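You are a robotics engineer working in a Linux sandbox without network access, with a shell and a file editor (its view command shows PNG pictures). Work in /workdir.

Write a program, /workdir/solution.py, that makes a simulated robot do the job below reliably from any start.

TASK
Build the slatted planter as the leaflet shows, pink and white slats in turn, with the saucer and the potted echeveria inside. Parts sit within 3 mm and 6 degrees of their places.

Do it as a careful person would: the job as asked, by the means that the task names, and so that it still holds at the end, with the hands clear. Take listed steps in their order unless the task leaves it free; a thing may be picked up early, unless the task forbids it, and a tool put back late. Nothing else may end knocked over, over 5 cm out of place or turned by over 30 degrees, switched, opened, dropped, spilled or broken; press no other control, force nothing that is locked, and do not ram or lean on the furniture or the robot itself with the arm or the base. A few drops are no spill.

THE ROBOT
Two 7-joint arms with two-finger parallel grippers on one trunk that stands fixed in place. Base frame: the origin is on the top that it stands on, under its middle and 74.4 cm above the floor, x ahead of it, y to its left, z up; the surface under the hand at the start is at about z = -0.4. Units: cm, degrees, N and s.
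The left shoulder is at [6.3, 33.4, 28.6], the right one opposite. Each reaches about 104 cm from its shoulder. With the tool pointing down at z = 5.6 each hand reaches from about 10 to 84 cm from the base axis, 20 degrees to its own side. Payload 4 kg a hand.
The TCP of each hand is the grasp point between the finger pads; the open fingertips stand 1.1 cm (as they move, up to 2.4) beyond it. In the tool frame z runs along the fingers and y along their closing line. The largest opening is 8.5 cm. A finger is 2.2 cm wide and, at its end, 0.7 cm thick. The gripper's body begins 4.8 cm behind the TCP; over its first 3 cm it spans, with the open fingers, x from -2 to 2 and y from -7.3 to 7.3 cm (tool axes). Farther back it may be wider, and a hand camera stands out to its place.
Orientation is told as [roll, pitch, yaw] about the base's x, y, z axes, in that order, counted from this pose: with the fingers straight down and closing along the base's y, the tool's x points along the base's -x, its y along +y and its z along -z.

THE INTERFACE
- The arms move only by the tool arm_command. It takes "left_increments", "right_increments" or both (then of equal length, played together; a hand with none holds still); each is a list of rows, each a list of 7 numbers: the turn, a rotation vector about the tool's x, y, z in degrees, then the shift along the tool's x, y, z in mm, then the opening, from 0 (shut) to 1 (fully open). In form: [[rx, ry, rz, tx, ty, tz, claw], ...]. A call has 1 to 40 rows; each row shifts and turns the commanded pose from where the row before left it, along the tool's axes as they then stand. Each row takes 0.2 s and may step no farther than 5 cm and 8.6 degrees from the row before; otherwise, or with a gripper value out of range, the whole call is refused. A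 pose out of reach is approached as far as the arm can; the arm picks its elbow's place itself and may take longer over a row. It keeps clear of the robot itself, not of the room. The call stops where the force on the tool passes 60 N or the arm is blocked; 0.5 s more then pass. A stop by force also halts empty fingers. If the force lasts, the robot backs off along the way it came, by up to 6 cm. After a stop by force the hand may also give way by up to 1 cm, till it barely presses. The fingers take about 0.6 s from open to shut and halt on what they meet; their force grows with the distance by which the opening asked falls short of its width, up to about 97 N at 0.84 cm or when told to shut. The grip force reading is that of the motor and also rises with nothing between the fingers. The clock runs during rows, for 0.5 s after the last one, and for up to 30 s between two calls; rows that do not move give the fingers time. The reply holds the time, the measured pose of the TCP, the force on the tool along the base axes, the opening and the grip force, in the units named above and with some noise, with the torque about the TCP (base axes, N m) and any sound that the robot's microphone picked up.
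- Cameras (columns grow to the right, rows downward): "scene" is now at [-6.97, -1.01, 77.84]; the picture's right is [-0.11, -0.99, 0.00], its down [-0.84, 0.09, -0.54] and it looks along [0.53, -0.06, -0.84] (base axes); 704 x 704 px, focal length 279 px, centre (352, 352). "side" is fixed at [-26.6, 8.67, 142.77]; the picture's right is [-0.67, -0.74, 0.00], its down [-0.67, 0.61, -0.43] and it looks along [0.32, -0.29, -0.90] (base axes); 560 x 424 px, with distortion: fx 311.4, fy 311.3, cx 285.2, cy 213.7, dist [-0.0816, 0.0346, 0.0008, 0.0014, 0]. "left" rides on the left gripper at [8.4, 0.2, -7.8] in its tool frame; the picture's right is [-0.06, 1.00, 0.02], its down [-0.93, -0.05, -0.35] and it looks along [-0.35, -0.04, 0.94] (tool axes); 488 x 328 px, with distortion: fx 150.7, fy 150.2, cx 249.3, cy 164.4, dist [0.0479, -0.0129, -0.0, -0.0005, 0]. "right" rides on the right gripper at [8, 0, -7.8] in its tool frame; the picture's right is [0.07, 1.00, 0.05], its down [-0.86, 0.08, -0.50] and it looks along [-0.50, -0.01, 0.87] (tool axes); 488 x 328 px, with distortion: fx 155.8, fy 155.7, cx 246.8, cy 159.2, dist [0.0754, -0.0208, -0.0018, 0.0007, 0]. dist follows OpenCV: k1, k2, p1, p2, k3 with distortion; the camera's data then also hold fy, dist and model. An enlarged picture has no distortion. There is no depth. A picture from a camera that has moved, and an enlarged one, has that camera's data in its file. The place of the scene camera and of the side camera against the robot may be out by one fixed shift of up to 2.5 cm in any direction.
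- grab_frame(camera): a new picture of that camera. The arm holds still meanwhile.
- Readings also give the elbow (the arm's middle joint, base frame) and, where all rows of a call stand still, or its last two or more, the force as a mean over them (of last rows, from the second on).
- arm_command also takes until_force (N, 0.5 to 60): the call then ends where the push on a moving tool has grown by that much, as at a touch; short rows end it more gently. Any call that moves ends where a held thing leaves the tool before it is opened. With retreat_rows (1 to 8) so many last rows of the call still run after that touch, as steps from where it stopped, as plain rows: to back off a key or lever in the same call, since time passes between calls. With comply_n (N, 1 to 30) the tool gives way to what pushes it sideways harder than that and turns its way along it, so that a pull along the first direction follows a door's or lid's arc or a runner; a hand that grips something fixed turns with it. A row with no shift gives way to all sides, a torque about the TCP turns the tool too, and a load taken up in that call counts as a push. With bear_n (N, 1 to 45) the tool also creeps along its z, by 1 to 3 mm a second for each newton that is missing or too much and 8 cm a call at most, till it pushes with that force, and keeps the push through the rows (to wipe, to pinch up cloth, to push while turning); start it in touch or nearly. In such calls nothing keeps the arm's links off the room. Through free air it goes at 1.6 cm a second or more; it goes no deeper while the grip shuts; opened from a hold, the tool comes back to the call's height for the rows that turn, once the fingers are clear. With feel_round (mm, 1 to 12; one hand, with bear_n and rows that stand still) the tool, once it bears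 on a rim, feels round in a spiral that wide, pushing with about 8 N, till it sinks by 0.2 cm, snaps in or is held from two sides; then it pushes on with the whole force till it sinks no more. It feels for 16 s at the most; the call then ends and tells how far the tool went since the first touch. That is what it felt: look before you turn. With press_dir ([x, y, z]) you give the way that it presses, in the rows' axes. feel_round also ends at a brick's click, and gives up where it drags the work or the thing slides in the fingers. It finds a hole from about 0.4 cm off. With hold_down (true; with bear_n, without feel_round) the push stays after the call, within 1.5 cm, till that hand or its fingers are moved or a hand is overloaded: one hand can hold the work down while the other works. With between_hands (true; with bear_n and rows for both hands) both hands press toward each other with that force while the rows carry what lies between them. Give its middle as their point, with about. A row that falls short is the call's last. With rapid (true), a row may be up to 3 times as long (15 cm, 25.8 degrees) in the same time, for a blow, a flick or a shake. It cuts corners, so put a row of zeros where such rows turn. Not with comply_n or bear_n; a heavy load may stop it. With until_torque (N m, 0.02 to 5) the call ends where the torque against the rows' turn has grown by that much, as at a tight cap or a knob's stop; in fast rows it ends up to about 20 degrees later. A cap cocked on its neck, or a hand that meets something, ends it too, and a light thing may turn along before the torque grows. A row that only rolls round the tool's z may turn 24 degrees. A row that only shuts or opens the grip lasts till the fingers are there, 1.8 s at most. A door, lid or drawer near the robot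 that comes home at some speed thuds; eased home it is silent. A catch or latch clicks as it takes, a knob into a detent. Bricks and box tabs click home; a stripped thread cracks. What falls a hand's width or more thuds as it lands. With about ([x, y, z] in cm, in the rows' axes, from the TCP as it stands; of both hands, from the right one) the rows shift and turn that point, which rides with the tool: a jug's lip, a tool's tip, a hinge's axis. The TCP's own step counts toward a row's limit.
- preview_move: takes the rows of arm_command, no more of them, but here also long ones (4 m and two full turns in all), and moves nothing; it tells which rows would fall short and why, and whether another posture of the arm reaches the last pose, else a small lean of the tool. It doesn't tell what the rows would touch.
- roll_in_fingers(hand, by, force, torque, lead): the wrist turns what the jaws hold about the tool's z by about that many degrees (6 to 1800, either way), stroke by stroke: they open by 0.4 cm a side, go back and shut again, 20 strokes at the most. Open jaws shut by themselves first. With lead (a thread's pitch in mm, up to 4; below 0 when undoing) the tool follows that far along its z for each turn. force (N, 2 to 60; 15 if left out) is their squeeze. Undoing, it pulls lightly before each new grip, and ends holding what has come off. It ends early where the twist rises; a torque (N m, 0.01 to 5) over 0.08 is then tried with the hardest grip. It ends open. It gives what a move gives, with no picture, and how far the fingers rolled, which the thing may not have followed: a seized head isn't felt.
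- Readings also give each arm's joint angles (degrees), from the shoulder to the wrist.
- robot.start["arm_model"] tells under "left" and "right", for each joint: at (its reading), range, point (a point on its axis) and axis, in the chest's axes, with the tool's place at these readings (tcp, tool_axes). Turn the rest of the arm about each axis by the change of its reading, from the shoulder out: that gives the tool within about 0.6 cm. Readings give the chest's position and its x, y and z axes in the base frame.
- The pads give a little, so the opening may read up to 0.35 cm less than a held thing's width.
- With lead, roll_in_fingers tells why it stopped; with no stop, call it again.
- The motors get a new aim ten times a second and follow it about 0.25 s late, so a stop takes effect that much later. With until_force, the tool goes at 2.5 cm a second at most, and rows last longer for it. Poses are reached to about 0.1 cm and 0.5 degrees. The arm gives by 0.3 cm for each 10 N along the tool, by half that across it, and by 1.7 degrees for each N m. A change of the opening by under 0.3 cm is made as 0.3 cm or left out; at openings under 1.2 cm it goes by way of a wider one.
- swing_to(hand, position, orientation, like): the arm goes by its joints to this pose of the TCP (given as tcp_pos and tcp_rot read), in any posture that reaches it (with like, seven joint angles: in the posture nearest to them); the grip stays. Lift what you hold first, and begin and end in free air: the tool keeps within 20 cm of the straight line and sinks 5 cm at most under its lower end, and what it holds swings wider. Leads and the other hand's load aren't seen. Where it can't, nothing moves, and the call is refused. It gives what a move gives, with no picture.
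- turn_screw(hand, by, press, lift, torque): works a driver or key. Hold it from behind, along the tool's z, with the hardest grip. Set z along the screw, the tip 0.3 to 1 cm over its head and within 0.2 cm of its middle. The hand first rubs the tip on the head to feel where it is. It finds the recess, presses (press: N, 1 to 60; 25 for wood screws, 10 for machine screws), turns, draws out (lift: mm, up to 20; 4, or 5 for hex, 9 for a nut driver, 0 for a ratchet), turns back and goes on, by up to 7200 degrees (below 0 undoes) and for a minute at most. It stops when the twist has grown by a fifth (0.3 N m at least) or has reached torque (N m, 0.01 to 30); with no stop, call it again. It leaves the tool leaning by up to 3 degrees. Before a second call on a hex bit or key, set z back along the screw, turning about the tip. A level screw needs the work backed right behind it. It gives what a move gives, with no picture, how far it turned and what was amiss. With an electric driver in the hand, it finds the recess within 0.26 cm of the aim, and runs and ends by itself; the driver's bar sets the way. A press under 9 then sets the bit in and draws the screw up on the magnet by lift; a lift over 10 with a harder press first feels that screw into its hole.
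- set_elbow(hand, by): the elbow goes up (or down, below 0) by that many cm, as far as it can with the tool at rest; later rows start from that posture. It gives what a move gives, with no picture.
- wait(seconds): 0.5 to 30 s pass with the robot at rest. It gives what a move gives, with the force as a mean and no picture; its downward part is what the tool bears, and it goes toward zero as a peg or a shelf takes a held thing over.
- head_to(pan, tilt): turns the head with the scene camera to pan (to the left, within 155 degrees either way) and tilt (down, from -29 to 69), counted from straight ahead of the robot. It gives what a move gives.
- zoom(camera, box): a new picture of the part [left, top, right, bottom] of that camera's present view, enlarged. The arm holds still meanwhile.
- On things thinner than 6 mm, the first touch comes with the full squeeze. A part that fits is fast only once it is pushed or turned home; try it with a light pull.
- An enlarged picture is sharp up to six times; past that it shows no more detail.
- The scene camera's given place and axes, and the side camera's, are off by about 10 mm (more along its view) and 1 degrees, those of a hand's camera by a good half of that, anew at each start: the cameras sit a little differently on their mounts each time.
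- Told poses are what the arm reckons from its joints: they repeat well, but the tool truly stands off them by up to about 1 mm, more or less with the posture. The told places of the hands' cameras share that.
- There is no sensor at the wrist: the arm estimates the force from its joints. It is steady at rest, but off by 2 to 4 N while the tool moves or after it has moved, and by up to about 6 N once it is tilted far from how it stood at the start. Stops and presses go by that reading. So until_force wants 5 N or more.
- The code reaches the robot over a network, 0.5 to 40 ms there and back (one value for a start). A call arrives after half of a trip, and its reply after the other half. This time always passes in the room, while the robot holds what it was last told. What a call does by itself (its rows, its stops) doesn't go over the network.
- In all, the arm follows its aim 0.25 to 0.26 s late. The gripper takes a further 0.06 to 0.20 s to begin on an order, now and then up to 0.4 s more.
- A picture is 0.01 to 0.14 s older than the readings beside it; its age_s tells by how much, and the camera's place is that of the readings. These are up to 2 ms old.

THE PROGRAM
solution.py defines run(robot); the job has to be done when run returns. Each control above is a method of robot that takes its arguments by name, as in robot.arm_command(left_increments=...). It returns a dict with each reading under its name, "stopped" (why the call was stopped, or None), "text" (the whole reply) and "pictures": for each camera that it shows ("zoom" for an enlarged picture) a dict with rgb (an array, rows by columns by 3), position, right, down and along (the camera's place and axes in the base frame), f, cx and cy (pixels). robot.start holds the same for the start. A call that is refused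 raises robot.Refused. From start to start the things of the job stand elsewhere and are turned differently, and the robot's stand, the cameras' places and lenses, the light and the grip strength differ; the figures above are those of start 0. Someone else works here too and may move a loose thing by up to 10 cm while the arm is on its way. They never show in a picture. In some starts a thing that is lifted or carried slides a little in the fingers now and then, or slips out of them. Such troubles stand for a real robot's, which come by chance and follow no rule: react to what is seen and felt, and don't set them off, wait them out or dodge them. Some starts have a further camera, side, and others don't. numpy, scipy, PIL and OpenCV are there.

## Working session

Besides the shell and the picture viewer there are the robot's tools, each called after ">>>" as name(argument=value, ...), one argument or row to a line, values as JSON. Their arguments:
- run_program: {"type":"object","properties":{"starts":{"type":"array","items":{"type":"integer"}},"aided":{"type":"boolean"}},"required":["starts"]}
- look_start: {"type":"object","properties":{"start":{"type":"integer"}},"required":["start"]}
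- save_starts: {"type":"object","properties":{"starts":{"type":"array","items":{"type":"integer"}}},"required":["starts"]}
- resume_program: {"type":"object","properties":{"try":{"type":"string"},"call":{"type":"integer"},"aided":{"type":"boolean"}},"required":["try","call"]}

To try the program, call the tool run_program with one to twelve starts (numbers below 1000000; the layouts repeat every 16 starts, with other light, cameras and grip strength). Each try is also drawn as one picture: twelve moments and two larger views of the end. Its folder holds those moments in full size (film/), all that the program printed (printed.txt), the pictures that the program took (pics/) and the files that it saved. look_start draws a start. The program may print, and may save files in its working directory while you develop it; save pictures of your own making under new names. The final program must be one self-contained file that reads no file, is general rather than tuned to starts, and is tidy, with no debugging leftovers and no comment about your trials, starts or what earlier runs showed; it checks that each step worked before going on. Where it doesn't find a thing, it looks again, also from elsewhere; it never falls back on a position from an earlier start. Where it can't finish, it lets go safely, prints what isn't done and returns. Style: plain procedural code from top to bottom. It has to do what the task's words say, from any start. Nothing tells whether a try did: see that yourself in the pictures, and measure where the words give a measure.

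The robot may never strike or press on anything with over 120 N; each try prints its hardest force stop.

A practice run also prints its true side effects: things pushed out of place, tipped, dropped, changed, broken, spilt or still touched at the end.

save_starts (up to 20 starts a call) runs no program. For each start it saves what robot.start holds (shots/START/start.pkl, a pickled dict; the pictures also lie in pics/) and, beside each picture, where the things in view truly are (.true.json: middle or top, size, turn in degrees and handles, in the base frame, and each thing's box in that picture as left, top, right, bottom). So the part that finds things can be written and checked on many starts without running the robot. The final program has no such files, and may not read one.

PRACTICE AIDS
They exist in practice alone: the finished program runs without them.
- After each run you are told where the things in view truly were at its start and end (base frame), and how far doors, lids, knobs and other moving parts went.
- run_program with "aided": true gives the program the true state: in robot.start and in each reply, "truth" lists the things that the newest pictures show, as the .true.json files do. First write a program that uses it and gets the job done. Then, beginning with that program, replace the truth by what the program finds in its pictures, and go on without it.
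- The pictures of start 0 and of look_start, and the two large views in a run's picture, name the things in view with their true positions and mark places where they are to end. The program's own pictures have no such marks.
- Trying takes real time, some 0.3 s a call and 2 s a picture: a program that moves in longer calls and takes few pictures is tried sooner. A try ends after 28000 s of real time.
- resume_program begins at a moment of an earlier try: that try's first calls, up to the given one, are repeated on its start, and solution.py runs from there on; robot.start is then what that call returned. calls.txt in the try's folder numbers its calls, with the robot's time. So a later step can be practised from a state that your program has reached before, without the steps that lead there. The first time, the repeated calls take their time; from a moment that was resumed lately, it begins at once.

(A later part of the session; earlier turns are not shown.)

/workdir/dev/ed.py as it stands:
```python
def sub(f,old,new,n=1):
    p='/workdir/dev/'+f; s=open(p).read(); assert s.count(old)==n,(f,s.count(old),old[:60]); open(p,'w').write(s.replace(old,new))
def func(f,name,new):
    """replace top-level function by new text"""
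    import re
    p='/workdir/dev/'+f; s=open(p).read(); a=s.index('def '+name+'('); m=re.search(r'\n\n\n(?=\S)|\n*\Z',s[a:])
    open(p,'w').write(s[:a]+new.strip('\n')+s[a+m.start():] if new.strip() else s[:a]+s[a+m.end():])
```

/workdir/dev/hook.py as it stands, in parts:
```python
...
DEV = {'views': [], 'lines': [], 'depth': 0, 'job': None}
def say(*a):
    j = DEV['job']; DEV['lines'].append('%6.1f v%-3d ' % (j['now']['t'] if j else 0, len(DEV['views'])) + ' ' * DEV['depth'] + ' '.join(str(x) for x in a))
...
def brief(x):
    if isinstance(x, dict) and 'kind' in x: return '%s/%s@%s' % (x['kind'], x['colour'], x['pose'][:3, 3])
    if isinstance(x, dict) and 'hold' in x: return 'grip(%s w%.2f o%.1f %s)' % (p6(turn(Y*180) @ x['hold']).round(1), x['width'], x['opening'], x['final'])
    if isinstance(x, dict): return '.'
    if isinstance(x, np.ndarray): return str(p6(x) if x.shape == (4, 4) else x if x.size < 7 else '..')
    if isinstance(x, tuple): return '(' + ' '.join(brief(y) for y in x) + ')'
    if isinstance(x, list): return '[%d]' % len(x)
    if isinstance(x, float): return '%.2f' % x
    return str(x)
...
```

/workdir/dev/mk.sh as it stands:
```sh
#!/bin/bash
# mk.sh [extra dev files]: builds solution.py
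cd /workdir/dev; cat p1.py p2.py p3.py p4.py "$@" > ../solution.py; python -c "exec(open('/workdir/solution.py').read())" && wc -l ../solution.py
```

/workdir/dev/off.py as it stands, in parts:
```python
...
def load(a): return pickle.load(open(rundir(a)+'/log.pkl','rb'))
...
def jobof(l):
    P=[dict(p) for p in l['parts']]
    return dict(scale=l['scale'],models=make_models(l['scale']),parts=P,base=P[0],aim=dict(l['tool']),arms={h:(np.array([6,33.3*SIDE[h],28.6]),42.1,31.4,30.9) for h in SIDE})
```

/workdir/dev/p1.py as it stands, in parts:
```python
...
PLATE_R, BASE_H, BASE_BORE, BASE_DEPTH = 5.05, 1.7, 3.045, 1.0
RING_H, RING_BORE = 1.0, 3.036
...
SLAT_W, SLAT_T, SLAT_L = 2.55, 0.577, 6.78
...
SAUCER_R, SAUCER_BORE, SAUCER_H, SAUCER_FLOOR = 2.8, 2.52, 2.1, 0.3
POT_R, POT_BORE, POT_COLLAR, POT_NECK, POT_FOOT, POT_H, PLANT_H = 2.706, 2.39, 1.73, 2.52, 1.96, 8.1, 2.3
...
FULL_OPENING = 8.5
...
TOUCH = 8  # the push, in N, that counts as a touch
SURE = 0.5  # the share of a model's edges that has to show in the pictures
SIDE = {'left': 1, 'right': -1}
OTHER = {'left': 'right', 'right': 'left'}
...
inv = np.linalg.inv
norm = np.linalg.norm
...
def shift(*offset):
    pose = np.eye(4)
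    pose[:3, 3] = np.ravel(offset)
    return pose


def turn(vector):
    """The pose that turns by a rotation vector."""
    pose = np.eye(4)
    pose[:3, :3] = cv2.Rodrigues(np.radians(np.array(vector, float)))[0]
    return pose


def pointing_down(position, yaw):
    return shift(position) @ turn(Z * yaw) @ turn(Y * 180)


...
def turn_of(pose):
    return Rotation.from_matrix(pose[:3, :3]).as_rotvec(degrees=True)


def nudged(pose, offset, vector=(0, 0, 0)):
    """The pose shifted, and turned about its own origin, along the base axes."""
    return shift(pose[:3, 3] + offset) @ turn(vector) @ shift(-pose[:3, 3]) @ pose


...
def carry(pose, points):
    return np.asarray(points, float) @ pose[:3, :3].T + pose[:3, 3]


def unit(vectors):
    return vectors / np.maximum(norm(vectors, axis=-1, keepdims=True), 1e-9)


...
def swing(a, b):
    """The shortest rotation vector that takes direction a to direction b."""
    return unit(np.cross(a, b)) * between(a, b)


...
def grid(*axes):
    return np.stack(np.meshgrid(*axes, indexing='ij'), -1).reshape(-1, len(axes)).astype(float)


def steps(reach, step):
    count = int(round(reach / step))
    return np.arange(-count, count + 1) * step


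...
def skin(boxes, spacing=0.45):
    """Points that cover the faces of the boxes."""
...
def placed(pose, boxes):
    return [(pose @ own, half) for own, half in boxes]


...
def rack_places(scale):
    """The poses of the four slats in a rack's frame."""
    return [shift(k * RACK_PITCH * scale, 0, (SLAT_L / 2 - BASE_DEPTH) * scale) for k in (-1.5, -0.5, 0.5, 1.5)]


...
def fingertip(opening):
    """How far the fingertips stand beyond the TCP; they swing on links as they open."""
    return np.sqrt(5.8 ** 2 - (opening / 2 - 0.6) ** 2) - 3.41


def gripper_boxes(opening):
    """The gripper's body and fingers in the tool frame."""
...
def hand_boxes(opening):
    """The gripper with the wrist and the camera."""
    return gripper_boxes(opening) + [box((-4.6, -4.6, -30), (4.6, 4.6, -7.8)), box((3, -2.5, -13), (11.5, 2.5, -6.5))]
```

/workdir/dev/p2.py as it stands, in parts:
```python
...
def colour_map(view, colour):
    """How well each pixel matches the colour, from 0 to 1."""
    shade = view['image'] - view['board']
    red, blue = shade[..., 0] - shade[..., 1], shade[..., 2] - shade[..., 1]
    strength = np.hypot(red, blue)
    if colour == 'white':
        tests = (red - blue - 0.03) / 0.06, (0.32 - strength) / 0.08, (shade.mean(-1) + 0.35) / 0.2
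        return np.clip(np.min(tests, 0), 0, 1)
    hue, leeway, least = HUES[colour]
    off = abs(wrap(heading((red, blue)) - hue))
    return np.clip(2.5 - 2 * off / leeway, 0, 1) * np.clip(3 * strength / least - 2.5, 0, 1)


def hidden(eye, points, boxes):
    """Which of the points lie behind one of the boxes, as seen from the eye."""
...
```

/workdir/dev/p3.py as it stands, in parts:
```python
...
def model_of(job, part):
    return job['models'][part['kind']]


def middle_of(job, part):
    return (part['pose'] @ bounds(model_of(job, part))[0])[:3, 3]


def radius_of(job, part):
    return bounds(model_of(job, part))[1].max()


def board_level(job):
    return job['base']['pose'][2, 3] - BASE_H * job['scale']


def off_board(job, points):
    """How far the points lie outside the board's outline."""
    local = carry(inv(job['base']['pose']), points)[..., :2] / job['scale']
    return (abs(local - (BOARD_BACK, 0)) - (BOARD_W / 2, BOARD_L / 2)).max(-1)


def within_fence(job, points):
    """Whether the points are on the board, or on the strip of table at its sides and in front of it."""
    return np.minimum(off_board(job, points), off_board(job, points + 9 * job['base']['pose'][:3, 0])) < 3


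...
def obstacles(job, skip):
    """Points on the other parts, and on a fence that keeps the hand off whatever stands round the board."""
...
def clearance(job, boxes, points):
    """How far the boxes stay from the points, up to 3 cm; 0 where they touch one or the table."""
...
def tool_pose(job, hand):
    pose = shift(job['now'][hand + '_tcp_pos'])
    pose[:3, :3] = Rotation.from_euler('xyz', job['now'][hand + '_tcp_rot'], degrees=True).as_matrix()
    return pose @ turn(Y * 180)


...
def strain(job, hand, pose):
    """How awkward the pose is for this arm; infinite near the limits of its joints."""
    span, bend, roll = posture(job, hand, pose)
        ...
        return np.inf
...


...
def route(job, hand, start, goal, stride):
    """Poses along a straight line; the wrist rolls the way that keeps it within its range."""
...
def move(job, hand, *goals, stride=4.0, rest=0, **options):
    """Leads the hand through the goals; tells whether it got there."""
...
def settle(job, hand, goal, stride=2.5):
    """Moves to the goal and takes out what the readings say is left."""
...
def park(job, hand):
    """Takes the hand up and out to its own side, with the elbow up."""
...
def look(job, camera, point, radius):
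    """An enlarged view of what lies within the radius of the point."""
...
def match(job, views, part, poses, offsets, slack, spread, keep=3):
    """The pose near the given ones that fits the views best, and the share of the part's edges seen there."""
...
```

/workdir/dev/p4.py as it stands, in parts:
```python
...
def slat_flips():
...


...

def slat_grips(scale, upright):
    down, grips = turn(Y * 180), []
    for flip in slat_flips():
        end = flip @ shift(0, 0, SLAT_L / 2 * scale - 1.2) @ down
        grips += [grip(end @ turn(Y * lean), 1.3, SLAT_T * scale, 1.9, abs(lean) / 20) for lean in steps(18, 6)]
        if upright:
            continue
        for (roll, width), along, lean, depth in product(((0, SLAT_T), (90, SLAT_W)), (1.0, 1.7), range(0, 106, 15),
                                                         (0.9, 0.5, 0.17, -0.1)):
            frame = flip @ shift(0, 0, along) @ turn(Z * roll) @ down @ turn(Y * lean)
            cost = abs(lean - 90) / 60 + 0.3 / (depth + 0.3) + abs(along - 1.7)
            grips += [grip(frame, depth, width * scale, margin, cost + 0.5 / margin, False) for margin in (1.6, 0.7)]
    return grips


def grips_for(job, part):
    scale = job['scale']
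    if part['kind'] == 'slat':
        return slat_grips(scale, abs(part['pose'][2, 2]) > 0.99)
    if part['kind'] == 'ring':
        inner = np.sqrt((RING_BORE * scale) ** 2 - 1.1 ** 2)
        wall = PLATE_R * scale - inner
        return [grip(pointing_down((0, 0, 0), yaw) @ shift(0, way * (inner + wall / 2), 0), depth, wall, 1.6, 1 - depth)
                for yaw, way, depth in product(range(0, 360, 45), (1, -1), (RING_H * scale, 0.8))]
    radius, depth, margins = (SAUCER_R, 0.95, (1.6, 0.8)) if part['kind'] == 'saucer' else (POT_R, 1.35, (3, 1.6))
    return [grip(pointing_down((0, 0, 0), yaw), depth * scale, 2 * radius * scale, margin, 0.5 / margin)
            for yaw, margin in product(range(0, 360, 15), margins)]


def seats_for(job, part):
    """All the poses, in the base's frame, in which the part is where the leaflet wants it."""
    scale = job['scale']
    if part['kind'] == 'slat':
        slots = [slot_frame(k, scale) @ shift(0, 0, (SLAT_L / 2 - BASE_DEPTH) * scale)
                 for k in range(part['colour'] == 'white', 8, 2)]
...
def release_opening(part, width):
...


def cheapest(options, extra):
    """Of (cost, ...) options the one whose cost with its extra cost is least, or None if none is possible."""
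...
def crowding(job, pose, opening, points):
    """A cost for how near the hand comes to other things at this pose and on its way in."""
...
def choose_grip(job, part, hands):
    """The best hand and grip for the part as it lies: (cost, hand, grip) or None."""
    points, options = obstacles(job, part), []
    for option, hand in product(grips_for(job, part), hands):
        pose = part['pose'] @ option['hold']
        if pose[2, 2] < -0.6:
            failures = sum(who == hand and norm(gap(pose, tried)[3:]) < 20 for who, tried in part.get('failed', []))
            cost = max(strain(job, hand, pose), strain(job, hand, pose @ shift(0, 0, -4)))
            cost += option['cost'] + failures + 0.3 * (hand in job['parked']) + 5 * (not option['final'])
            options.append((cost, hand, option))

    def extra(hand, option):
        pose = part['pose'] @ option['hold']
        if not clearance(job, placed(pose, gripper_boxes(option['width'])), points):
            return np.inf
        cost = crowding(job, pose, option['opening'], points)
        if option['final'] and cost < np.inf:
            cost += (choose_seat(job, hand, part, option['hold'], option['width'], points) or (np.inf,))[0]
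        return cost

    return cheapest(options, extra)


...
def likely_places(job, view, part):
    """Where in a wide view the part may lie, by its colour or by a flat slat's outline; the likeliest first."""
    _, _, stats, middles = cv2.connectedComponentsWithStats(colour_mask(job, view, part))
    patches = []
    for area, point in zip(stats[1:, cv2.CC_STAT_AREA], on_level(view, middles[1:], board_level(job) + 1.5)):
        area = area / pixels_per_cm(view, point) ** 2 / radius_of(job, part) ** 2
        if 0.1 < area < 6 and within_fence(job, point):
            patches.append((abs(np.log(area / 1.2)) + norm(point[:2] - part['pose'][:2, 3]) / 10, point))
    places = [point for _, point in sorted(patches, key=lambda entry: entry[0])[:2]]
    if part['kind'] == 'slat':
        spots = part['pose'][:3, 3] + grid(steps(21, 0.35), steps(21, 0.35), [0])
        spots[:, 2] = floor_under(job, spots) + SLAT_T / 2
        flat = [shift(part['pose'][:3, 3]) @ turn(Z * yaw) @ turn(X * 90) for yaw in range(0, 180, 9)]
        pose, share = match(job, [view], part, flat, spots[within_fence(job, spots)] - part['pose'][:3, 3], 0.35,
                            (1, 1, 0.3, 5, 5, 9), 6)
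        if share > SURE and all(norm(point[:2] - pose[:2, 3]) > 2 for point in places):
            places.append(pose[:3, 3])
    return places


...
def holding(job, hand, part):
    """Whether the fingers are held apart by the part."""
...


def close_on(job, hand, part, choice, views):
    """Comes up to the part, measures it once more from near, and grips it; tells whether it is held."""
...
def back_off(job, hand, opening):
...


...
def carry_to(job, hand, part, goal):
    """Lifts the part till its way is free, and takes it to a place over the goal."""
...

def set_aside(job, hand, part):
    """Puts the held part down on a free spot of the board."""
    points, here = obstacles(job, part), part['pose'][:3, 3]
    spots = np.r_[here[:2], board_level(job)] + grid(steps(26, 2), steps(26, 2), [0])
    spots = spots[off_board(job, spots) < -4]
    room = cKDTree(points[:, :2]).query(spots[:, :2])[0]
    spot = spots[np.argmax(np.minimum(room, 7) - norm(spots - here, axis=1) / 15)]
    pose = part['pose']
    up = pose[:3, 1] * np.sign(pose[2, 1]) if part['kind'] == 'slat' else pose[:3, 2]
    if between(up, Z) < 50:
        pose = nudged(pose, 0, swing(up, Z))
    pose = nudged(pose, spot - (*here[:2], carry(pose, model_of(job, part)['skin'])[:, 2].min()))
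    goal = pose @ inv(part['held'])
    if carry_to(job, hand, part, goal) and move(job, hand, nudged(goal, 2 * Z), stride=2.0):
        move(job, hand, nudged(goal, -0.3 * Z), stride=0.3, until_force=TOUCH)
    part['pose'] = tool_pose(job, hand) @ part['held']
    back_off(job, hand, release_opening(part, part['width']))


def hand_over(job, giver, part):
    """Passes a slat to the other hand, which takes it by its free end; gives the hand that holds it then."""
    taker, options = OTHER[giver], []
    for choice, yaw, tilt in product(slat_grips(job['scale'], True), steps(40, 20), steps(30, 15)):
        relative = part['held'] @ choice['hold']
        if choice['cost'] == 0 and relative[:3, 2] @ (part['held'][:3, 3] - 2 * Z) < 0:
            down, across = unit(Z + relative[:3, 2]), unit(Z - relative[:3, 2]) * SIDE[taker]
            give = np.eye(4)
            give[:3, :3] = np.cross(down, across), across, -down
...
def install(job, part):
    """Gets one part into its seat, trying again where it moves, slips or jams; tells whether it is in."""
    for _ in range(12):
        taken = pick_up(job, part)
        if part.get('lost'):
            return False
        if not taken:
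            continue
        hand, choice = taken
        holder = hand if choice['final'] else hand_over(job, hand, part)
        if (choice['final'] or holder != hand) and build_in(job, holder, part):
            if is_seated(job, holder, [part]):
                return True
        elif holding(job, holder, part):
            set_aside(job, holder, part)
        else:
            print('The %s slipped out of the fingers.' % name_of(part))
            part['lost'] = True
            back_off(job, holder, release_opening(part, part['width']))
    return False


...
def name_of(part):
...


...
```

```bash
cd /workdir/dev && python - <<'E'
from ed import *
sub('p2.py',"(red - blue - 0.03) / 0.06, (0.32 - strength) / 0.08, (shade.mean(-1) + 0.35) / 0.2","(red - blue - 0.05) / 0.06, (0.32 - strength) / 0.08, (shade.mean(-1) + 0.8) / 0.2")
func('p4.py','grip','''
def grip(frame, depth, width, margin, cost=0.0, use='build'):
    """A grip whose fingertips reach so deep along the frame's z, to build the part in, pass it on or set it aside."""
    return {'hold': frame @ shift(0, 0, depth - fingertip(width)), 'width': width, 'use': use,
            'cost': cost + {'build': 0, 'pass': 5, 'aside': 12}[use], 'opening': min(FULL_OPENING, width + margin)}
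''')
func('p4.py','slat_grips','''
def slat_grips(scale, upright):
    down, grips = turn(Y * 180), []
    for flip in slat_flips():
        for lean, aside in product(steps(18 if upright else 30, 6), [0] if upright else steps(0.7, 0.7)):
            frame = flip @ shift(aside, 0, SLAT_L / 2 * scale - 1.2) @ down @ turn(Y * lean)
            grips.append(grip(frame, 1.3, SLAT_T * scale, 1.9, abs(lean) / 20 + abs(aside)))
        if upright:
            continue
        for (roll, width), along, lean in product(((0, SLAT_T), (90, SLAT_W)), (1.7, 1.0, 2.6, 0, -1.3, -2.6),
                                                  range(0, 121, 15)):
            frame = flip @ shift(0, 0, along) @ turn(Z * roll) @ down @ turn(Y * lean)
            for depth, margin in product((0.9, 0.5, 0.17, -0.05), (1.6, 0.6)):
                cost = abs(lean - 90) / 60 + 0.3 / (depth + 0.3) + abs(along - 1.7) + 0.5 / margin
                grips.append(grip(frame, depth, width * scale, margin, cost, 'pass' if along > 0 else 'aside'))
        for lean, depth, margin in product(range(0, 180, 15), (0.5, 0.17), (1.2, 0.6)):
            frame = flip @ turn(X * 90) @ turn(Y * lean)
            grips.append(grip(frame, depth, SLAT_L * scale, margin, 0.5 / margin - depth, 'aside'))
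    return grips
''')
func('p4.py','grips_for','''
def grips_for(job, part):
    scale, upright = job['scale'], abs(part['pose'][2, 2]) > 0.99
    if part['kind'] == 'slat':
        return slat_grips(scale, upright)
    if part['kind'] == 'ring':
        inner = np.sqrt((RING_BORE * scale) ** 2 - 1.1 ** 2)
        wall = PLATE_R * scale - inner
        return [grip(pointing_down((0, 0, 0), yaw) @ shift(0, way * (inner + wall / 2), 0), depth, wall, 1.6, 1 - depth)
                for yaw, way, depth in product(range(0, 360, 45), (1, -1), (RING_H * scale, 0.8))]
    radius, depth, margins = (SAUCER_R, 0.95, (1.6, 0.8)) if part['kind'] == 'saucer' else (POT_R, 1.35, (3, 1.6))
    frames = [(turn(Y * 180), 'build')]
    if part['kind'] == 'saucer':
        frames.append((shift(0, 0, -SAUCER_H * scale), 'pass'))
    elif not upright:
        frames += [(shift(0, 0, -POT_COLLAR / 2) @ turn(Y * (180 + lean)), 'aside') for lean in (45, 60, 75)]
    return [grip(turn(Z * yaw) @ frame, depth * scale, 2 * radius * scale, margin, 0.5 / margin, use)
            for yaw, margin, (frame, use) in product(range(0, 360, 15), margins, frames)]
''')
sub('p4.py',""" + 0.3 * (hand in job['parked']) + 5 * (not option['final'])""",""" + 0.3 * (hand in job['parked']) + 3 * (1 + pose[2, 2])""")
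sub('p4.py',"if option['final'] and cost < np.inf:","if option['use'] == 'build' and cost < np.inf:")
sub('p4.py',"        if 0.1 < area < 6 and within_fence(job, point):","        if 0.1 < area < 6 and within_fence(job, point) and not hidden(view['pose'][:3, 3], point[None], view['hides'])[0]:")
func('p4.py','set_aside','''
def resting_poses(job, part, points):
    """Poses, with their costs, in which the part can be left: in a rack, or on a free spot of the board."""
    model, here, poses = model_of(job, part), middle_of(job, part), []
    if part['kind'] == 'slat':
        slots = [rack['pose'] @ place for rack in job['parts'] if rack['kind'] == 'rack'
                 for place in rack_places(job['scale'])]
        slots = [slot for slot in slots if clearance(job, placed(nudged(slot, 1.5 * Z), model['boxes']), points)]
        poses = [(-3, slot @ flip) for slot in slots for flip in slat_flips()]
    spots = np.r_[here[:2], board_level(job)] + grid(steps(30, 1.5), steps(30, 1.5), [0])
    spots = spots[off_board(job, spots) < -5]
    costs = norm(spots - here, axis=1) / 30 + np.maximum(0, 7.5 - cKDTree(points[:, :2]).query(spots[:, :2])[0])
    ups = [(0, up) for up in ((X, -X, Y, -Y) if part['kind'] == 'slat' else [Z])] + [(6, part['pose'][2, :3])]
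    for index, (extra, up), yaw in product(np.argsort(costs)[:60:6], ups, steps(180, 30)):
        pose = nudged(nudged(part['pose'], 0, swing(part['pose'][:3, :3] @ up, Z)), 0, Z * yaw)
        outside = carry(pose, model['skin'])
        poses.append((costs[index] + extra, nudged(pose, spots[index] - (*outside[:, :2].mean(0), outside[:, 2].min()))))
    return poses


def set_aside(job, hand, part):
    """Puts the held part down out of the way."""
    points, opening = obstacles(job, part), release_opening(part, part['width'])
    goals = [(cost, pose @ inv(part['held'])) for cost, pose in resting_poses(job, part, points)]
    for allowance in (0.2, 1, 3):
        plan = cheapest([(cost + strain(job, hand, goal), goal) for cost, goal in goals if goal[2, 2] < -0.2],
                        lambda goal: crowding(job, nudged(goal, Z * allowance), opening, points))
        if plan:
            break
    if plan and carry_to(job, hand, part, plan[1]) and settle(job, hand, nudged(plan[1], Z * (1.6 + allowance))):
        move(job, hand, nudged(plan[1], -0.5 * Z), stride=0.3, until_force=TOUCH)
    part['pose'] = tool_pose(job, hand) @ part['held']
    back_off(job, hand, opening)
''')
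func('p4.py','hand_over','''
def plan_hand_over(job, giver, part):
    """Where this hand holds the part out, and how the other one takes it: (cost, tool pose, grip) or None."""
    taker, options = OTHER[giver], []
    own = skin(hand_boxes(part['width'] + 2)[2:], 0.7) + 99 * Z
    for choice in grips_for(job, {**part, 'pose': np.eye(4)}):
        relative = part['held'] @ choice['hold']
        if choice['use'] != 'build' or relative[2, 2] > 0.4:
            continue
        room = clearance(job, placed(nudged(relative, 99 * Z), hand_boxes(choice['opening'])), own)
        for yaw, tilt in product(steps(40, 20), steps(30, 15)) if room > 0.1 else []:
            across = unit(Z - relative[:3, 2]) * SIDE[taker]
            ahead = unit(np.cross(Z + relative[:3, 2] - 0.3 * X, across))
            give = np.eye(4)
            give[:3, :3] = ahead, across, np.cross(ahead, across)
            give = shift(job['base']['pose'][:3, 3] + (9, 0, 15)) @ turn(Z * yaw) @ turn(X * tilt) @ give
            cost = strain(job, giver, give) + strain(job, taker, give @ relative) + (abs(yaw) + abs(tilt)) / 100
            options.append((cost + 3 * choice['cost'], give, choice))
    points = obstacles(job, part)
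    return cheapest(options, lambda give, choice: crowding(job, give, part['width'], points)
                    + crowding(job, give @ part['held'] @ choice['hold'], choice['opening'], points))


def hand_over(job, giver, part):
    """Passes the part to the other hand, which takes it by its free end; gives the hand that holds it then."""
    plan = plan_hand_over(job, giver, part)
    if not plan or not carry_to(job, giver, part, plan[1]) or not holding(job, giver, part):
        return giver
    taker, choice, given, views = OTHER[giver], plan[2], dict(part), []
    goal, give = part['pose'] @ choice['hold'], tool_pose(job, giver)
    job['opening'][taker] = choice['opening']
    move(job, taker, goal @ shift(0, 0, -16))
    for aside in (6, -6):
        move(job, taker, goal @ shift(-3, aside, -7), rest=1)
        views.append(look(job, taker, middle_of(job, part), radius_of(job, part) + 1.5))
        views[-1]['hides'] += placed(give, gripper_boxes(part['width']))
    poses = [give @ turn(Y * tilt) @ part['held'] for tilt in steps(18, 6)]
    part['pose'], share = match(job, views, part, poses, grid(*[steps(1, 0.2)] * 3), 0.2, (1, 1, 1, 5, 5, 5))
    if share > 0.8 * SURE and close_on(job, taker, part, choice, views):
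        back_off(job, giver, given['width'] + 2)
        leaver = giver
    else:
        part.update(given)
        back_off(job, taker, choice['opening'])
        leaver = taker
    move(job, leaver, job['aim'][leaver] @ shift(0, 0, -10))
    park(job, leaver)
    return OTHER[leaver]
''')
sub('p4.py',"""        holder = hand if choice['final'] else hand_over(job, hand, part)
        if (choice['final'] or holder != hand) and""","""        holder = hand_over(job, hand, part) if choice['use'] == 'pass' else hand
        if (choice['use'] == 'build' or holder != hand) and""")
sub('hook.py',"x['final']","x['use']")
E
cat > /tmp/t.py <<'E'
exec(open('/workdir/dev/off.py').read())
for r,i in (('013_start109',89),('012_start2',-1),('012_start30',-1),('013_start30',50)):
    L=load(r); job=jobof(L[i]); job['parked']=set()
    for p in job['parts']:
        if abs(p['pose'][2,2])<.99:
            t=time.time(); c=choose_grip(job,p,SIDE)
            print(r,p['kind'],p['pose'][:3,3],c and (c[0],c[1],c[2]['use'],c[2]['width'],c[2]['opening'],(p['pose']@c[2]['hold'])[:3,2]),time.time()-t)
            if c:
                p['held']=inv(c[2]['hold']); p['width']=c[2]['width']; t=time.time(); hand=c[1]
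                points, opening = obstacles(job, p), release_opening(p, p['width'])
                goals = [(cost, pose @ inv(p['held'])) for cost, pose in resting_poses(job, p, points)]
                plan = cheapest([(cost + strain(job, hand, goal), goal) for cost, goal in goals if goal[2, 2] < -0.2],lambda goal: crowding(job, nudged(goal, Z * .2), opening, points))
                print('   aside',plan and (plan[0],plan[1][:3,3],plan[1][:3,2],plan[1][:3,0],(plan[1]@p['held'])[2,:3]),time.time()-t)
                t=time.time(); h=plan_hand_over(job,hand,p); print('   pass',h and (h[0],h[1][:3,2],h[1][:3,0]),time.time()-t)
E
python /tmp/t.py
```

```text
013_start109 slat [26.88 23.44  0.44] (np.float64(15.529077594381151), 'right', 'aside', np.float64(6.949687645033309), np.float64(8.149687645033309), array([ 0.03,  0.01, -1.  ])) 0.4494054317474365
   aside (np.float64(2.183296504558573), array([44.88,  2.44,  1.88]), array([ 0.,  0., -1.]), array([0.6, 0.8, 0. ]), array([ 0.,  1., -0.])) 0.10987401008605957
   pass None 0.04728293418884277
012_start2 slat [25.65 15.79  0.83] (np.float64(19.279944321893563), 'right', 'aside', np.float64(2.477394076361035), np.float64(3.0773940763610352), array([-0.01,  0.01, -1.  ])) 0.6009175777435303
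   aside (np.float64(0.9978596781818283), array([36.15, -3.71,  3.27]), array([ 0., -0., -1.]), array([ 0.73,  0.69, -0.  ]), array([-0.,  1., -0.])) 0.09684324264526367
   pass (np.float64(0.4814567126500899), array([ 0.  ,  0.87, -0.5 ]), array([ 0.  , -0.5 , -0.87])) 0.1690692901611328
012_start30 pot [39.58 -7.11  3.83] (np.float64(13.200581956869819), 'right', 'aside', np.float64(5.579587175558103), 8.5, array([ 0.01, -0.13, -0.99])) 0.12125372886657715
   aside (np.float64(6.466882421703725), array([ 38.78, -14.54,   4.19]), array([-0.13, -0.01, -0.99]), array([ 0.99,  0.01, -0.13]), array([-0.99, -0.01,  0.13])) 0.13043570518493652
   pass None 0.08316755294799805
013_start30 slat [ 26.76 -14.2    5.15] (np.float64(2.2200588405737345), 'right', 'build', np.float64(0.5957850523641902), np.float64(2.49578505236419), array([-0.  , -0.4 , -0.91])) 0.7059683799743652
   aside (np.float64(-2.8394730913420414), array([ 26.13, -20.13,   8.02]), array([ 0., -0., -1.]), array([ 0.12,  0.99, -0.  ]), array([-0., -0.,  1.])) 0.10617494583129883
   pass (np.float64(3.096337419241978), array([-0.  ,  0.99, -0.16]), array([-0.  , -0.16, -0.99])) 0.10014653205871582
```

```bash
cd /workdir/dev && python - <<'E'
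from ed import *
sub('p4.py',"""    frames = [(turn(Y * 180), 'build')]
    if part['kind'] == 'saucer':
        frames.append((shift(0, 0, -SAUCER_H * scale), 'pass'))
    elif not upright:
        frames += [(shift(0, 0, -POT_COLLAR / 2) @ turn(Y * (180 + lean)), 'aside') for lean in (45, 60, 75)]
    return [grip(turn(Z * yaw) @ frame, depth * scale, 2 * radius * scale, margin, 0.5 / margin, use)
            for yaw, margin, (frame, use) in product(range(0, 360, 15), margins, frames)]
""","""    frames = [(turn(Y * 180), 0, 'build')]
    if part['kind'] == 'saucer':
        frames.append((shift(0, 0, -SAUCER_H * scale), 0, 'pass'))
    elif not upright:  # a slanted grip can stand a lying pot up; with a square one it can at least be turned
        frames += [(shift(0, 0, -POT_COLLAR / 2) @ turn(Y * (180 - lean)), abs(lean - 45) / 10, 'aside')
                   for lean in (35, 45, 55, 85, -85)]
    return [grip(turn(Z * yaw) @ frame, depth * scale, 2 * radius * scale, margin, cost + 0.5 / margin, use)
            for yaw, margin, (frame, cost, use) in product(range(0, 360, 15), margins, frames)]
""")
sub('p4.py',"""        poses.append((costs[index] + extra, nudged(pose, spots[index] - (*outside[:, :2].mean(0), outside[:, 2].min()))))
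""","""        pose = nudged(pose, spots[index] - (*outside[:, :2].mean(0), outside[:, 2].min()))
        poses.append((costs[index] + extra + pose[0, 2] * (part['kind'] == 'pot'), pose))
""")
E
python /tmp/t.py | grep -A1 pot
cat > drop.py <<'E'


# ======== development harness: lets parts go in mid-carry, to practise the recovery
RNG = None
CHANCE = {'slat': 1.0, 'saucer': 1.0, 'ring': 1.0, 'pot': 1.0}
_carry, _move0 = carry_to, move
def carry_to(job, hand, part, goal):
    global RNG, move
    RNG = RNG or np.random.default_rng(int(abs(job['base']['pose'][2, 3]) * 1e6))
    if part.get('dropped') or traceback.extract_stack()[-2].name != 'build_in': return _carry(job, hand, part, goal)
    part['dropped'] = True
    if RNG.random() > CHANCE[part['kind']]: return _carry(job, hand, part, goal)
    leg, count = int(RNG.random() < 0.35), [0]
    def fake(job, hand, *goals, stride=4.0, **k):
        count[0] += 1
        if count[0] - 1 != leg: return _move0(job, hand, *goals, stride=stride, **k)
        poses = [job['aim'][hand]] + route(job, hand, job['aim'][hand], goals[0], stride)
        n = min(36, int(RNG.integers(min(2, len(poses) - 1), len(poses))))
        poses = (poses + poses[-1:] * 3)[:n + 3]
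        rows = [np.r_[turn_of(s), 10 * s[:3, 3], (job['opening'][hand] if i < n - 1 else part['width'] + 0.5) / FULL_OPENING].tolist() for i, s in enumerate(inv(poses[:-1]) @ poses[1:])]
        job['robot'].arm_command(**{hand + '_increments': rows})
        job['now'] = job['robot'].wait(seconds=0.5)
        job['aim'][hand] = tool_pose(job, hand); _move0(job, hand, rest=2)
        say('TESTDROP', leg, 'left the tool at', brief(job['aim'][hand]))
        return False
    move = fake
    try: return _carry(job, hand, part, goal)
    finally: move = _move0
_install = install
def install(job, part):
    if not _install(job, part):
        print('FAILED', name_of(part), part['pose'][:3, 3], 'lost' if part.get('lost') else '', 'v%d' % len(DEV['views']))
        part['skip'] = True
    return True
_todo = still_to_do
def still_to_do(job): return [p for p in _todo(job) if not p.get('skip')]
_print = print
def print(*a):
    if 'slipped' not in str(a[0]): _print(*a)
E
./mk.sh hook.py drop.py
```

```text
012_start30 pot [39.58 -7.11  3.83] (np.float64(15.834835362783016), 'left', 'aside', np.float64(5.579587175558103), 8.5, array([-0.2 , -0.46, -0.86])) 0.11300325393676758
   aside (np.float64(0.6229028120770594), array([ 36.28, -14.24,   8.58]), array([ 0.58, -0.58, -0.57]), array([-0.41,  0.4 , -0.82]), array([ 0., -0.,  1.])) 0.30028200149536133
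1520 ../solution.py
```

```bash
cd /workdir && df -h . | tail -1 && du -sh runs && rm -rf runs/00[2-8]_* runs/010_* && du -sh runs
```

```text
/dev/vda        252G  5.5G   76G   7% /
4.0G	runs
2.6G	runs
```

>>> run_program(
  starts=[200,201,202,203,204,205,206,207],
  aided=true,
)

```text
start 200: the program ran to its end; ended at 1182 s after 839 calls; force stops 0; side effects: none; picture: runs/014_start200/film.png
truly, at the start (base frame, cm): pink slat middle [23.7, 16.9, 4.4], turned 91.0 degrees; white slat middle [24.6, -22.8, 4.4], turned 91.0 degrees; pink slat middle [23.5, 25.3, 4.4], turned -89.0 degrees; white slat middle [24.5, -18.6, 4.4], turned 91.0 degrees; pink slat middle [24.4, -14.4, 4.4], turned 91.0 degrees; white slat middle [23.6, 21.1, 4.4], turned -89.0 degrees; pink slat middle [23.8, 12.8, 4.4], turned 91.0 degrees; white slat middle [24.7, -26.9, 4.4], turned 91.0 degrees; top ring middle [38.2, 19.2, 1.9], turned -115.0 degrees; drip saucer middle [31.5, -12.4, 1.6], turned -108.0 degrees; potted echeveria middle [33.4, -21.4, 5.8], turned -122.0 degrees; cactus middle [61.9, 33.3, 7.6], turned 1.0 degrees; brush pot middle [52.6, 55.3, 4.3], turned 147.0 degrees; planter base middle [29.1, -0.7, 1.4], turned -89.0 degrees; planter project board middle [33.0, -0.6, 0.8], turned -89.0 degrees; planter leaflet middle [60.2, -2.6, 12.8], turned -89.0 degrees
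truly, at the end (base frame, cm): pink slat middle [33.2, -0.6, 4.7], turned 91.0 degrees; white slat middle [26.3, 2.2, 4.7], turned 46.0 degrees; pink slat middle [29.2, -4.7, 4.7], turned -179.0 degrees; white slat middle [32.0, 2.2, 4.7], turned 136.0 degrees; pink slat middle [25.1, -0.7, 4.7], turned 91.0 degrees; white slat middle [32.1, -3.5, 4.7], turned -134.0 degrees; pink slat middle [29.1, 3.4, 4.7], turned -179.0 degrees; white slat middle [26.3, -3.5, 4.7], turned -44.0 degrees; top ring middle [29.2, -0.7, 7.8], turned -134.0 degrees; drip saucer middle [29.2, -0.6, 2.2], turned -68.0 degrees; potted echeveria middle [29.0, -0.7, 6.9], turned -92.0 degrees; yellow t-shirt middle [24.2, 54.8, 3.1], its own corners (two of the hem, then the upper outer ends) [[18.3, 52.2, -0.3], [23.2, 57.0, -0.3], [34.8, 54.0, -0.3], [26.7, 50.9, -0.3]], the middle of its top edge [25.8, 52.7, 7.2], 17% lying open; brush pot middle [52.6, 55.3, 4.3], turned 147.0 degrees; cactus middle [7.6, 56.5, 7.6], turned -1.0 degrees
The planter is built.

start 201: the program ran to its end; ended at 1068 s after 755 calls; force stops 0; side effects: none; picture: runs/014_start201/film.png
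truly, at the start (base frame, cm): pink slat middle [20.9, 24.0, 4.4], turned 101.0 degrees; white slat middle [22.3, 16.3, 4.4], turned 101.0 degrees; pink slat middle [21.6, 20.1, 4.4], turned 101.0 degrees; white slat middle [28.5, -16.6, 4.4], turned 101.0 degrees; pink slat middle [27.8, -12.8, 4.4], turned 101.0 degrees; white slat middle [23.0, 12.4, 4.4], turned -79.0 degrees; pink slat middle [29.2, -20.5, 4.4], turned -79.0 degrees; white slat middle [29.9, -24.3, 4.4], turned 101.0 degrees; top ring middle [35.3, 19.9, 2.0], turned -58.0 degrees; drip saucer middle [42.4, -0.8, 1.7], turned 169.0 degrees; potted echeveria middle [48.3, -23.0, 5.7], turned -116.0 degrees; planter leaflet middle [60.1, 6.6, 13.1], turned -80.0 degrees; planter base middle [30.0, 0.7, 1.5], turned -79.0 degrees; planter project board middle [33.7, 1.4, 0.9], turned -79.0 degrees; cactus middle [70.8, -26.0, 7.8], turned -131.0 degrees; window handle middle [74.3, 13.7, 63.4], turned to 0.0 degrees (shut 0.0, open 90.0)
truly, at the end (base frame, cm): pink slat middle [26.3, 0.0, 4.7], turned 99.0 degrees; white slat middle [27.8, -2.5, 4.7], turned 144.0 degrees; pink slat middle [33.9, 1.2, 4.7], turned 99.0 degrees; white slat middle [33.2, -1.6, 4.7], turned 54.0 degrees; pink slat middle [30.7, -3.2, 4.7], turned -171.0 degrees; white slat middle [27.0, 2.9, 4.7], turned -126.0 degrees; pink slat middle [29.5, 4.4, 4.7], turned -171.0 degrees; white slat middle [32.3, 3.7, 4.7], turned -36.0 degrees; top ring middle [30.1, 0.7, 7.5], turned -81.0 degrees; drip saucer middle [30.1, 0.6, 2.3], turned -153.0 degrees; potted echeveria middle [30.2, 0.7, 6.7], turned -79.0 degrees; yellow t-shirt middle [16.0, 54.6, 3.3], its own corners (two of the hem, then the upper outer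 ends) [[10.5, 51.1, -0.1], [14.6, 56.7, -0.1], [26.6, 55.5, -0.1], [19.1, 51.2, -0.1]], the middle of its top edge [17.9, 52.8, 7.5], 17% lying open; brush pot middle [48.9, 56.0, 4.5], turned -176.0 degrees
truly, parts that move: window handle turns from 0 (shut) to 90 (open) degrees: 0 at the start, 0 to 0 on the way, 0 at the end
The planter is built.

start 202: the program ran to its end; ended at 2837 s after 2337 calls; force stops 0; side effects: none; picture: runs/014_start202/film.png
truly, at the start (base frame, cm): pink slat middle [21.2, -17.2, 3.7], turned 77.0 degrees; white slat middle [23.8, -5.7, 3.7], turned -103.0 degrees; pink slat middle [29.5, 19.2, 3.7], turned 79.0 degrees; white slat middle [31.3, 26.9, 3.7], turned -103.0 degrees; pink slat middle [30.4, 23.1, 3.7], turned -103.0 degrees; white slat middle [22.1, -13.3, 3.7], turned 77.0 degrees; pink slat middle [22.9, -9.5, 3.7], turned 77.0 degrees; white slat middle [32.1, 30.7, 3.7], turned 77.0 degrees; top ring middle [44.9, 21.8, 1.3], turned 98.0 degrees; drip saucer middle [46.4, -1.4, 1.0], turned 135.0 degrees; potted echeveria middle [32.0, -25.1, 5.0], turned -51.0 degrees; planter base middle [31.2, 5.7, 0.8], turned -103.0 degrees; planter leaflet middle [63.4, 7.9, 12.4], turned -102.0 degrees; planter project board middle [34.9, 4.9, 0.2], turned -103.0 degrees
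truly, at the end (base frame, cm): pink slat middle [31.7, 3.2, 4.3], turned -15.0 degrees; white slat middle [37.2, 9.1, 1.6], turned -51.0 degrees; pink slat middle [29.5, 19.3, 4.7], turned -102.0 degrees; white slat middle [28.8, 4.6, 4.0], turned 121.0 degrees; pink slat middle [33.8, 12.3, 1.0], turned 76.0 degrees; white slat middle [27.3, 0.8, 0.2], turned 20.0 degrees; pink slat middle [28.4, 7.4, 4.0], turned -104.0 degrees; white slat middle [39.9, 3.1, 0.2], turned -15.0 degrees; top ring middle [42.8, 10.2, 1.4], turned 84.0 degrees; drip saucer middle [32.2, 6.5, 1.6], turned 148.0 degrees; potted echeveria middle [53.5, 14.1, 2.2], turned 159.0 degrees; yellow t-shirt middle [39.9, 60.8, 2.6], its own corners (two of the hem, then the upper outer ends) [[33.5, 59.7, -0.8], [39.4, 63.2, -0.8], [49.9, 57.4, -0.7], [41.4, 56.5, -0.8]], the middle of its top edge [40.9, 58.3, 6.8], 17% lying open
truly, parts that move: window handle turns from 0 (shut) to 90 (open) degrees: 0 at the start, 0 to 0 on the way, 0 at the end
FAILED pink slat [29.53 19.33  4.66]  v274
FAILED white slat [27.38  0.84  0.2 ]  v505
FAILED white slat [31.87  5.94  3.09]  v565
FAILED potted echeveria [54.03 17.04  2.54]  v673
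The planter is built.

start 203: the program ran to its end; ended at 1674 s after 955 calls; force stops 0; side effects: none; picture: runs/014_start203/film.png
truly, at the start (base frame, cm): pink slat middle [21.2, -21.9, 4.3], turned -96.0 degrees; white slat middle [25.9, 23.3, 4.3], turned 84.0 degrees; pink slat middle [25.5, 19.3, 4.3], turned 84.0 degrees; white slat middle [22.4, -10.1, 4.3], turned 84.0 degrees; pink slat middle [25.1, 15.4, 4.3], turned 84.0 degrees; white slat middle [22.0, -14.1, 4.3], turned 84.0 degrees; pink slat middle [21.6, -18.0, 4.3], turned 84.0 degrees; white slat middle [26.3, 27.2, 4.3], turned 83.0 degrees; top ring middle [37.4, 20.5, 1.9], turned -73.0 degrees; drip saucer middle [38.0, 0.2, 1.6], turned -70.0 degrees; potted echeveria middle [37.2, -24.6, 5.6], turned 180.0 degrees; planter leaflet middle [58.1, -7.1, 13.0], turned -97.0 degrees; planter project board middle [32.2, 1.8, 0.8], turned -96.0 degrees; planter base middle [28.4, 2.1, 1.4], turned -96.0 degrees
truly, at the end (base frame, cm): pink slat middle [28.0, -1.7, 4.6], turned 173.0 degrees; white slat middle [26.0, 5.1, 4.6], turned -141.0 degrees; pink slat middle [24.6, 2.6, 4.6], turned -96.0 degrees; white slat middle [18.3, -4.3, 0.8], turned 2.0 degrees; pink slat middle [32.2, 1.8, 4.6], turned 84.0 degrees; white slat middle [30.8, -0.8, 4.6], turned 39.0 degrees; pink slat middle [28.8, 6.0, 4.6], turned -6.0 degrees; white slat middle [26.3, 27.2, 4.3], turned 83.0 degrees; top ring middle [28.4, 2.1, 7.5], turned -96.0 degrees; drip saucer middle [28.5, 2.2, 2.3], turned -52.0 degrees; potted echeveria middle [28.4, 2.2, 6.7], turned -136.0 degrees; yellow t-shirt middle [30.4, 57.9, 3.2], its own corners (two of the hem, then the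 upper outer ends) [[24.2, 56.0, -0.1], [29.7, 60.2, -0.1], [40.9, 55.7, -0.1], [32.4, 53.7, -0.2]], the middle of its top edge [31.8, 55.5, 7.4], 17% lying open; cactus middle [10.2, 55.4, 7.8], turned 132.0 degrees; clear tub middle [54.0, 56.9, 6.3], turned -39.0 degrees
FAILED white slat [26.48 27.21  4.34] lost v207
FAILED white slat [26.41 27.23  4.28] lost v241
The planter is built.

start 204: the program ran to its end; ended at 1084 s after 781 calls; force stops 0; side effects: none; picture: runs/014_start204/film.png
truly, at the start (base frame, cm): pink slat middle [28.1, 21.1, 4.7], turned 83.0 degrees; white slat middle [23.5, -13.6, 4.7], turned -97.0 degrees; pink slat middle [28.6, 25.2, 4.7], turned 83.0 degrees; white slat middle [27.6, 17.0, 4.7], turned 83.0 degrees; pink slat middle [24.1, -9.5, 4.7], turned 83.0 degrees; white slat middle [23.0, -17.7, 4.7], turned 83.0 degrees; pink slat middle [29.2, 29.2, 4.7], turned -97.0 degrees; white slat middle [22.5, -21.7, 4.7], turned 83.0 degrees; top ring middle [41.4, 21.4, 2.2], turned 83.0 degrees; drip saucer middle [45.6, -9.0, 1.8], turned -98.0 degrees; potted echeveria middle [37.0, -24.7, 6.0], turned 101.0 degrees; cactus middle [58.1, 57.0, 7.9], turned -67.0 degrees; planter base middle [30.7, 3.1, 1.6], turned -97.0 degrees; planter project board middle [34.5, 2.6, 1.0], turned -97.0 degrees; brush pot middle [68.8, 32.3, 4.6], turned 4.0 degrees; planter leaflet middle [60.9, -2.6, 13.1], turned -98.0 degrees
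truly, at the end (base frame, cm): pink slat middle [31.0, 7.1, 5.0], turned 174.0 degrees; white slat middle [27.5, 0.6, 5.0], turned -50.0 degrees; pink slat middle [34.6, 2.7, 5.0], turned 84.0 degrees; white slat middle [33.7, 5.6, 5.0], turned 129.0 degrees; pink slat middle [26.6, 3.5, 5.0], turned 85.0 degrees; white slat middle [33.1, 0.0, 5.0], turned 39.0 degrees; pink slat middle [30.2, -0.9, 5.0], turned -6.0 degrees; white slat middle [28.0, 6.2, 5.0], turned 38.0 degrees; top ring middle [30.6, 3.1, 7.9], turned -5.0 degrees; drip saucer middle [30.6, 3.0, 2.5], turned -90.0 degrees; potted echeveria middle [30.6, 3.1, 7.1], turned 129.0 degrees; yellow t-shirt middle [34.3, 58.7, 3.4], its own corners (two of the hem, then the upper outer ends) [[28.0, 57.1, 0.0], [33.6, 61.1, 0.0], [44.6, 56.3, 0.0], [36.2, 54.5, 0.0]], the middle of its top edge [35.5, 56.4, 7.5], 17% lying open; clear tub middle [12.0, 63.6, 6.4], turned 111.0 degrees; cactus middle [58.1, 57.0, 7.9], turned -67.0 degrees
The planter is built.

start 205: the program ran to its end; ended at 1106 s after 779 calls; force stops 0; side effects: pc slat2 was dropped, not set down; picture: runs/014_start205/film.png
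truly, at the start (base frame, cm): pink slat middle [24.6, -11.2, 4.0], turned -99.0 degrees; white slat middle [29.2, 19.4, 4.0], turned 81.0 degrees; pink slat middle [29.8, 23.4, 4.0], turned 81.0 degrees; white slat middle [30.5, 27.5, 4.0], turned 81.0 degrees; pink slat middle [28.6, 15.3, 4.0], turned -99.0 degrees; white slat middle [24.0, -15.2, 4.0], turned 81.0 degrees; pink slat middle [23.4, -19.3, 4.0], turned 81.0 degrees; white slat middle [22.7, -23.3, 4.0], turned 81.0 degrees; top ring middle [43.1, 21.2, 1.5], turned 35.0 degrees; drip saucer middle [40.7, -3.0, 1.2], turned -163.0 degrees; potted echeveria middle [32.8, -23.6, 5.4], turned 118.0 degrees; planter leaflet middle [61.6, -2.6, 12.5], turned -99.0 degrees; planter project board middle [35.3, 0.8, 0.4], turned -99.0 degrees; planter base middle [31.4, 1.3, 1.0], turned -99.0 degrees; yellow t-shirt middle [36.2, 56.9, 2.7], its own corners (two of the hem, then the upper outer ends) [[29.9, 55.3, -0.7], [35.5, 59.3, -0.7], [46.5, 54.2, -0.6], [38.0, 52.6, -0.7]], the middle of its top edge [37.4, 54.5, 6.9], 17% lying open
truly, at the end (base frame, cm): pink slat middle [30.9, -2.7, 4.3], turned 171.0 degrees; white slat middle [28.2, -1.1, 4.3], turned -54.0 degrees; pink slat middle [35.1, 18.0, 0.9], turned 157.0 degrees; white slat middle [34.7, 3.6, 4.3], turned 126.0 degrees; pink slat middle [32.0, 5.2, 4.3], turned -9.0 degrees; white slat middle [33.8, -1.9, 4.3], turned 36.0 degrees; pink slat middle [27.5, 1.9, 4.3], turned 81.0 degrees; white slat middle [29.1, 4.5, 4.3], turned 36.0 degrees; top ring middle [31.5, 1.3, 7.3], turned -9.0 degrees; drip saucer middle [31.6, 1.4, 1.9], turned -110.0 degrees; potted echeveria middle [31.5, 1.3, 6.4], turned 146.0 degrees; yellow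 t-shirt middle [36.2, 56.9, 2.7], its own corners (two of the hem, then the upper outer ends) [[29.9, 55.3, -0.7], [35.5, 59.3, -0.7], [46.5, 54.2, -0.6], [38.0, 52.6, -0.7]], the middle of its top edge [37.4, 54.5, 6.9], 17% lying open
FAILED pink slat [35.12 17.98  0.88]  v112
The planter is built.

start 206: the program ran to its end; ended at 997 s after 721 calls; force stops 0; side effects: none; picture: runs/014_start206/film.png
truly, at the start (base frame, cm): pink slat middle [26.2, -19.4, 4.7], turned 83.0 degrees; white slat middle [31.0, 19.7, 4.7], turned 83.0 degrees; pink slat middle [31.5, 23.8, 4.7], turned 83.0 degrees; white slat middle [30.5, 15.6, 4.7], turned 83.0 degrees; pink slat middle [25.7, -23.6, 4.7], turned -97.0 degrees; white slat middle [32.0, 27.9, 4.7], turned 83.0 degrees; pink slat middle [26.7, -15.3, 4.7], turned 83.0 degrees; white slat middle [27.2, -11.2, 4.7], turned -97.0 degrees; top ring middle [44.4, 20.1, 2.2], turned 57.0 degrees; drip saucer middle [45.9, 2.7, 1.8], turned -127.0 degrees; potted echeveria middle [43.4, -28.3, 6.1], turned 137.0 degrees; planter leaflet middle [64.6, -0.5, 13.1], turned -97.0 degrees; planter base middle [33.7, 1.6, 1.6], turned -97.0 degrees; planter project board middle [37.7, 1.1, 1.0], turned -97.0 degrees
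truly, at the end (base frame, cm): pink slat middle [33.1, -2.3, 5.0], turned -7.0 degrees; white slat middle [31.2, 4.9, 5.0], turned -142.0 degrees; pink slat middle [34.6, 5.9, 5.1], turned 172.0 degrees; white slat middle [30.5, -0.7, 5.0], turned 127.0 degrees; pink slat middle [37.7, 1.2, 5.0], turned -97.0 degrees; white slat middle [37.0, 4.4, 5.0], turned 128.0 degrees; pink slat middle [29.6, 2.2, 5.0], turned 83.0 degrees; white slat middle [36.1, -1.5, 5.0], turned -142.0 degrees; top ring middle [36.5, 6.2, 6.4], turned 1.0 degrees; drip saucer middle [33.7, 1.6, 2.5], turned -135.0 degrees; potted echeveria middle [62.0, -24.8, 2.5], turned -85.0 degrees; yellow t-shirt middle [36.8, 57.3, 3.3], its own corners (two of the hem, then the upper outer ends) [[30.6, 55.5, 0.0], [36.2, 59.6, 0.0], [47.2, 54.9, 0.0], [38.8, 53.1, -0.1]], the middle of its top edge [38.1, 54.9, 7.5], 17% lying open; brush pot middle [64.4, 50.7, 4.6], turned -20.0 degrees
FAILED top ring [36.79  6.69  6.55]  v184
FAILED potted echeveria [ 43.57 -28.33   9.09] lost v192
The planter is built.

start 207: the program ran to its end; ended at 1200 s after 839 calls; force stops 1, the hardest at 61 N; side effects: none; picture: runs/014_start207/film.png
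truly, at the start (base frame, cm): pink slat middle [31.0, -22.8, 4.4], turned 98.0 degrees; white slat middle [24.3, 22.8, 4.4], turned -82.0 degrees; pink slat middle [24.9, 18.8, 4.4], turned 98.0 degrees; white slat middle [29.8, -14.9, 4.4], turned 98.0 degrees; pink slat middle [26.1, 10.9, 4.4], turned 98.0 degrees; white slat middle [25.5, 14.8, 4.4], turned -82.0 degrees; pink slat middle [30.4, -18.9, 4.4], turned 98.0 degrees; white slat middle [31.6, -26.8, 4.4], turned 98.0 degrees; top ring middle [36.3, 18.8, 2.0], turned -62.0 degrees; drip saucer middle [45.9, 3.7, 1.7], turned 18.0 degrees; potted echeveria middle [47.7, -21.8, 5.8], turned 56.0 degrees; planter leaflet middle [63.4, 3.1, 13.0], turned -82.0 degrees; planter project board middle [36.4, -0.8, 0.9], turned -82.0 degrees; planter base middle [32.7, -1.3, 1.5], turned -82.0 degrees; window handle middle [77.5, 9.9, 63.4], turned to 0.0 degrees (shut 0.0, open 90.0)
truly, at the end (base frame, cm): pink slat middle [33.3, -5.3, 4.7], turned 8.0 degrees; white slat middle [29.2, 6.4, 0.9], turned 117.0 degrees; pink slat middle [36.7, -0.9, 4.7], turned 98.0 degrees; white slat middle [29.7, 0.9, 4.7], turned -127.0 degrees; pink slat middle [32.3, 2.4, 4.7], turned 8.0 degrees; white slat middle [35.1, 1.6, 4.7], turned -36.0 degrees; pink slat middle [28.9, -2.0, 4.7], turned -82.0 degrees; white slat middle [30.5, -4.6, 4.7], turned -37.0 degrees; top ring middle [32.8, -1.4, 7.6], turned -82.0 degrees; drip saucer middle [32.7, -1.4, 2.4], turned 17.0 degrees; potted echeveria middle [32.7, -1.4, 6.8], turned 99.0 degrees; yellow t-shirt middle [20.9, 53.2, 3.3], its own corners (two of the hem, then the upper outer ends) [[15.4, 49.9, -0.1], [19.7, 55.3, -0.1], [31.6, 53.6, -0.1],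 [23.9, 49.6, -0.1]], the middle of its top edge [22.8, 51.2, 7.5], 17% lying open; clear tub middle [46.9, 59.4, 6.3], turned -69.0 degrees; cactus middle [1.9, 50.1, 7.8], turned -174.0 degrees; cactus middle [60.9, 45.3, 7.8], turned 130.0 degrees
truly, parts that move: window handle turns from 0 (shut) to 90 (open) degrees: 0 at the start, 0 to 0 on the way, 0 at the end
FAILED white slat [29.35  6.39  0.84]  v128
The planter is built.
```

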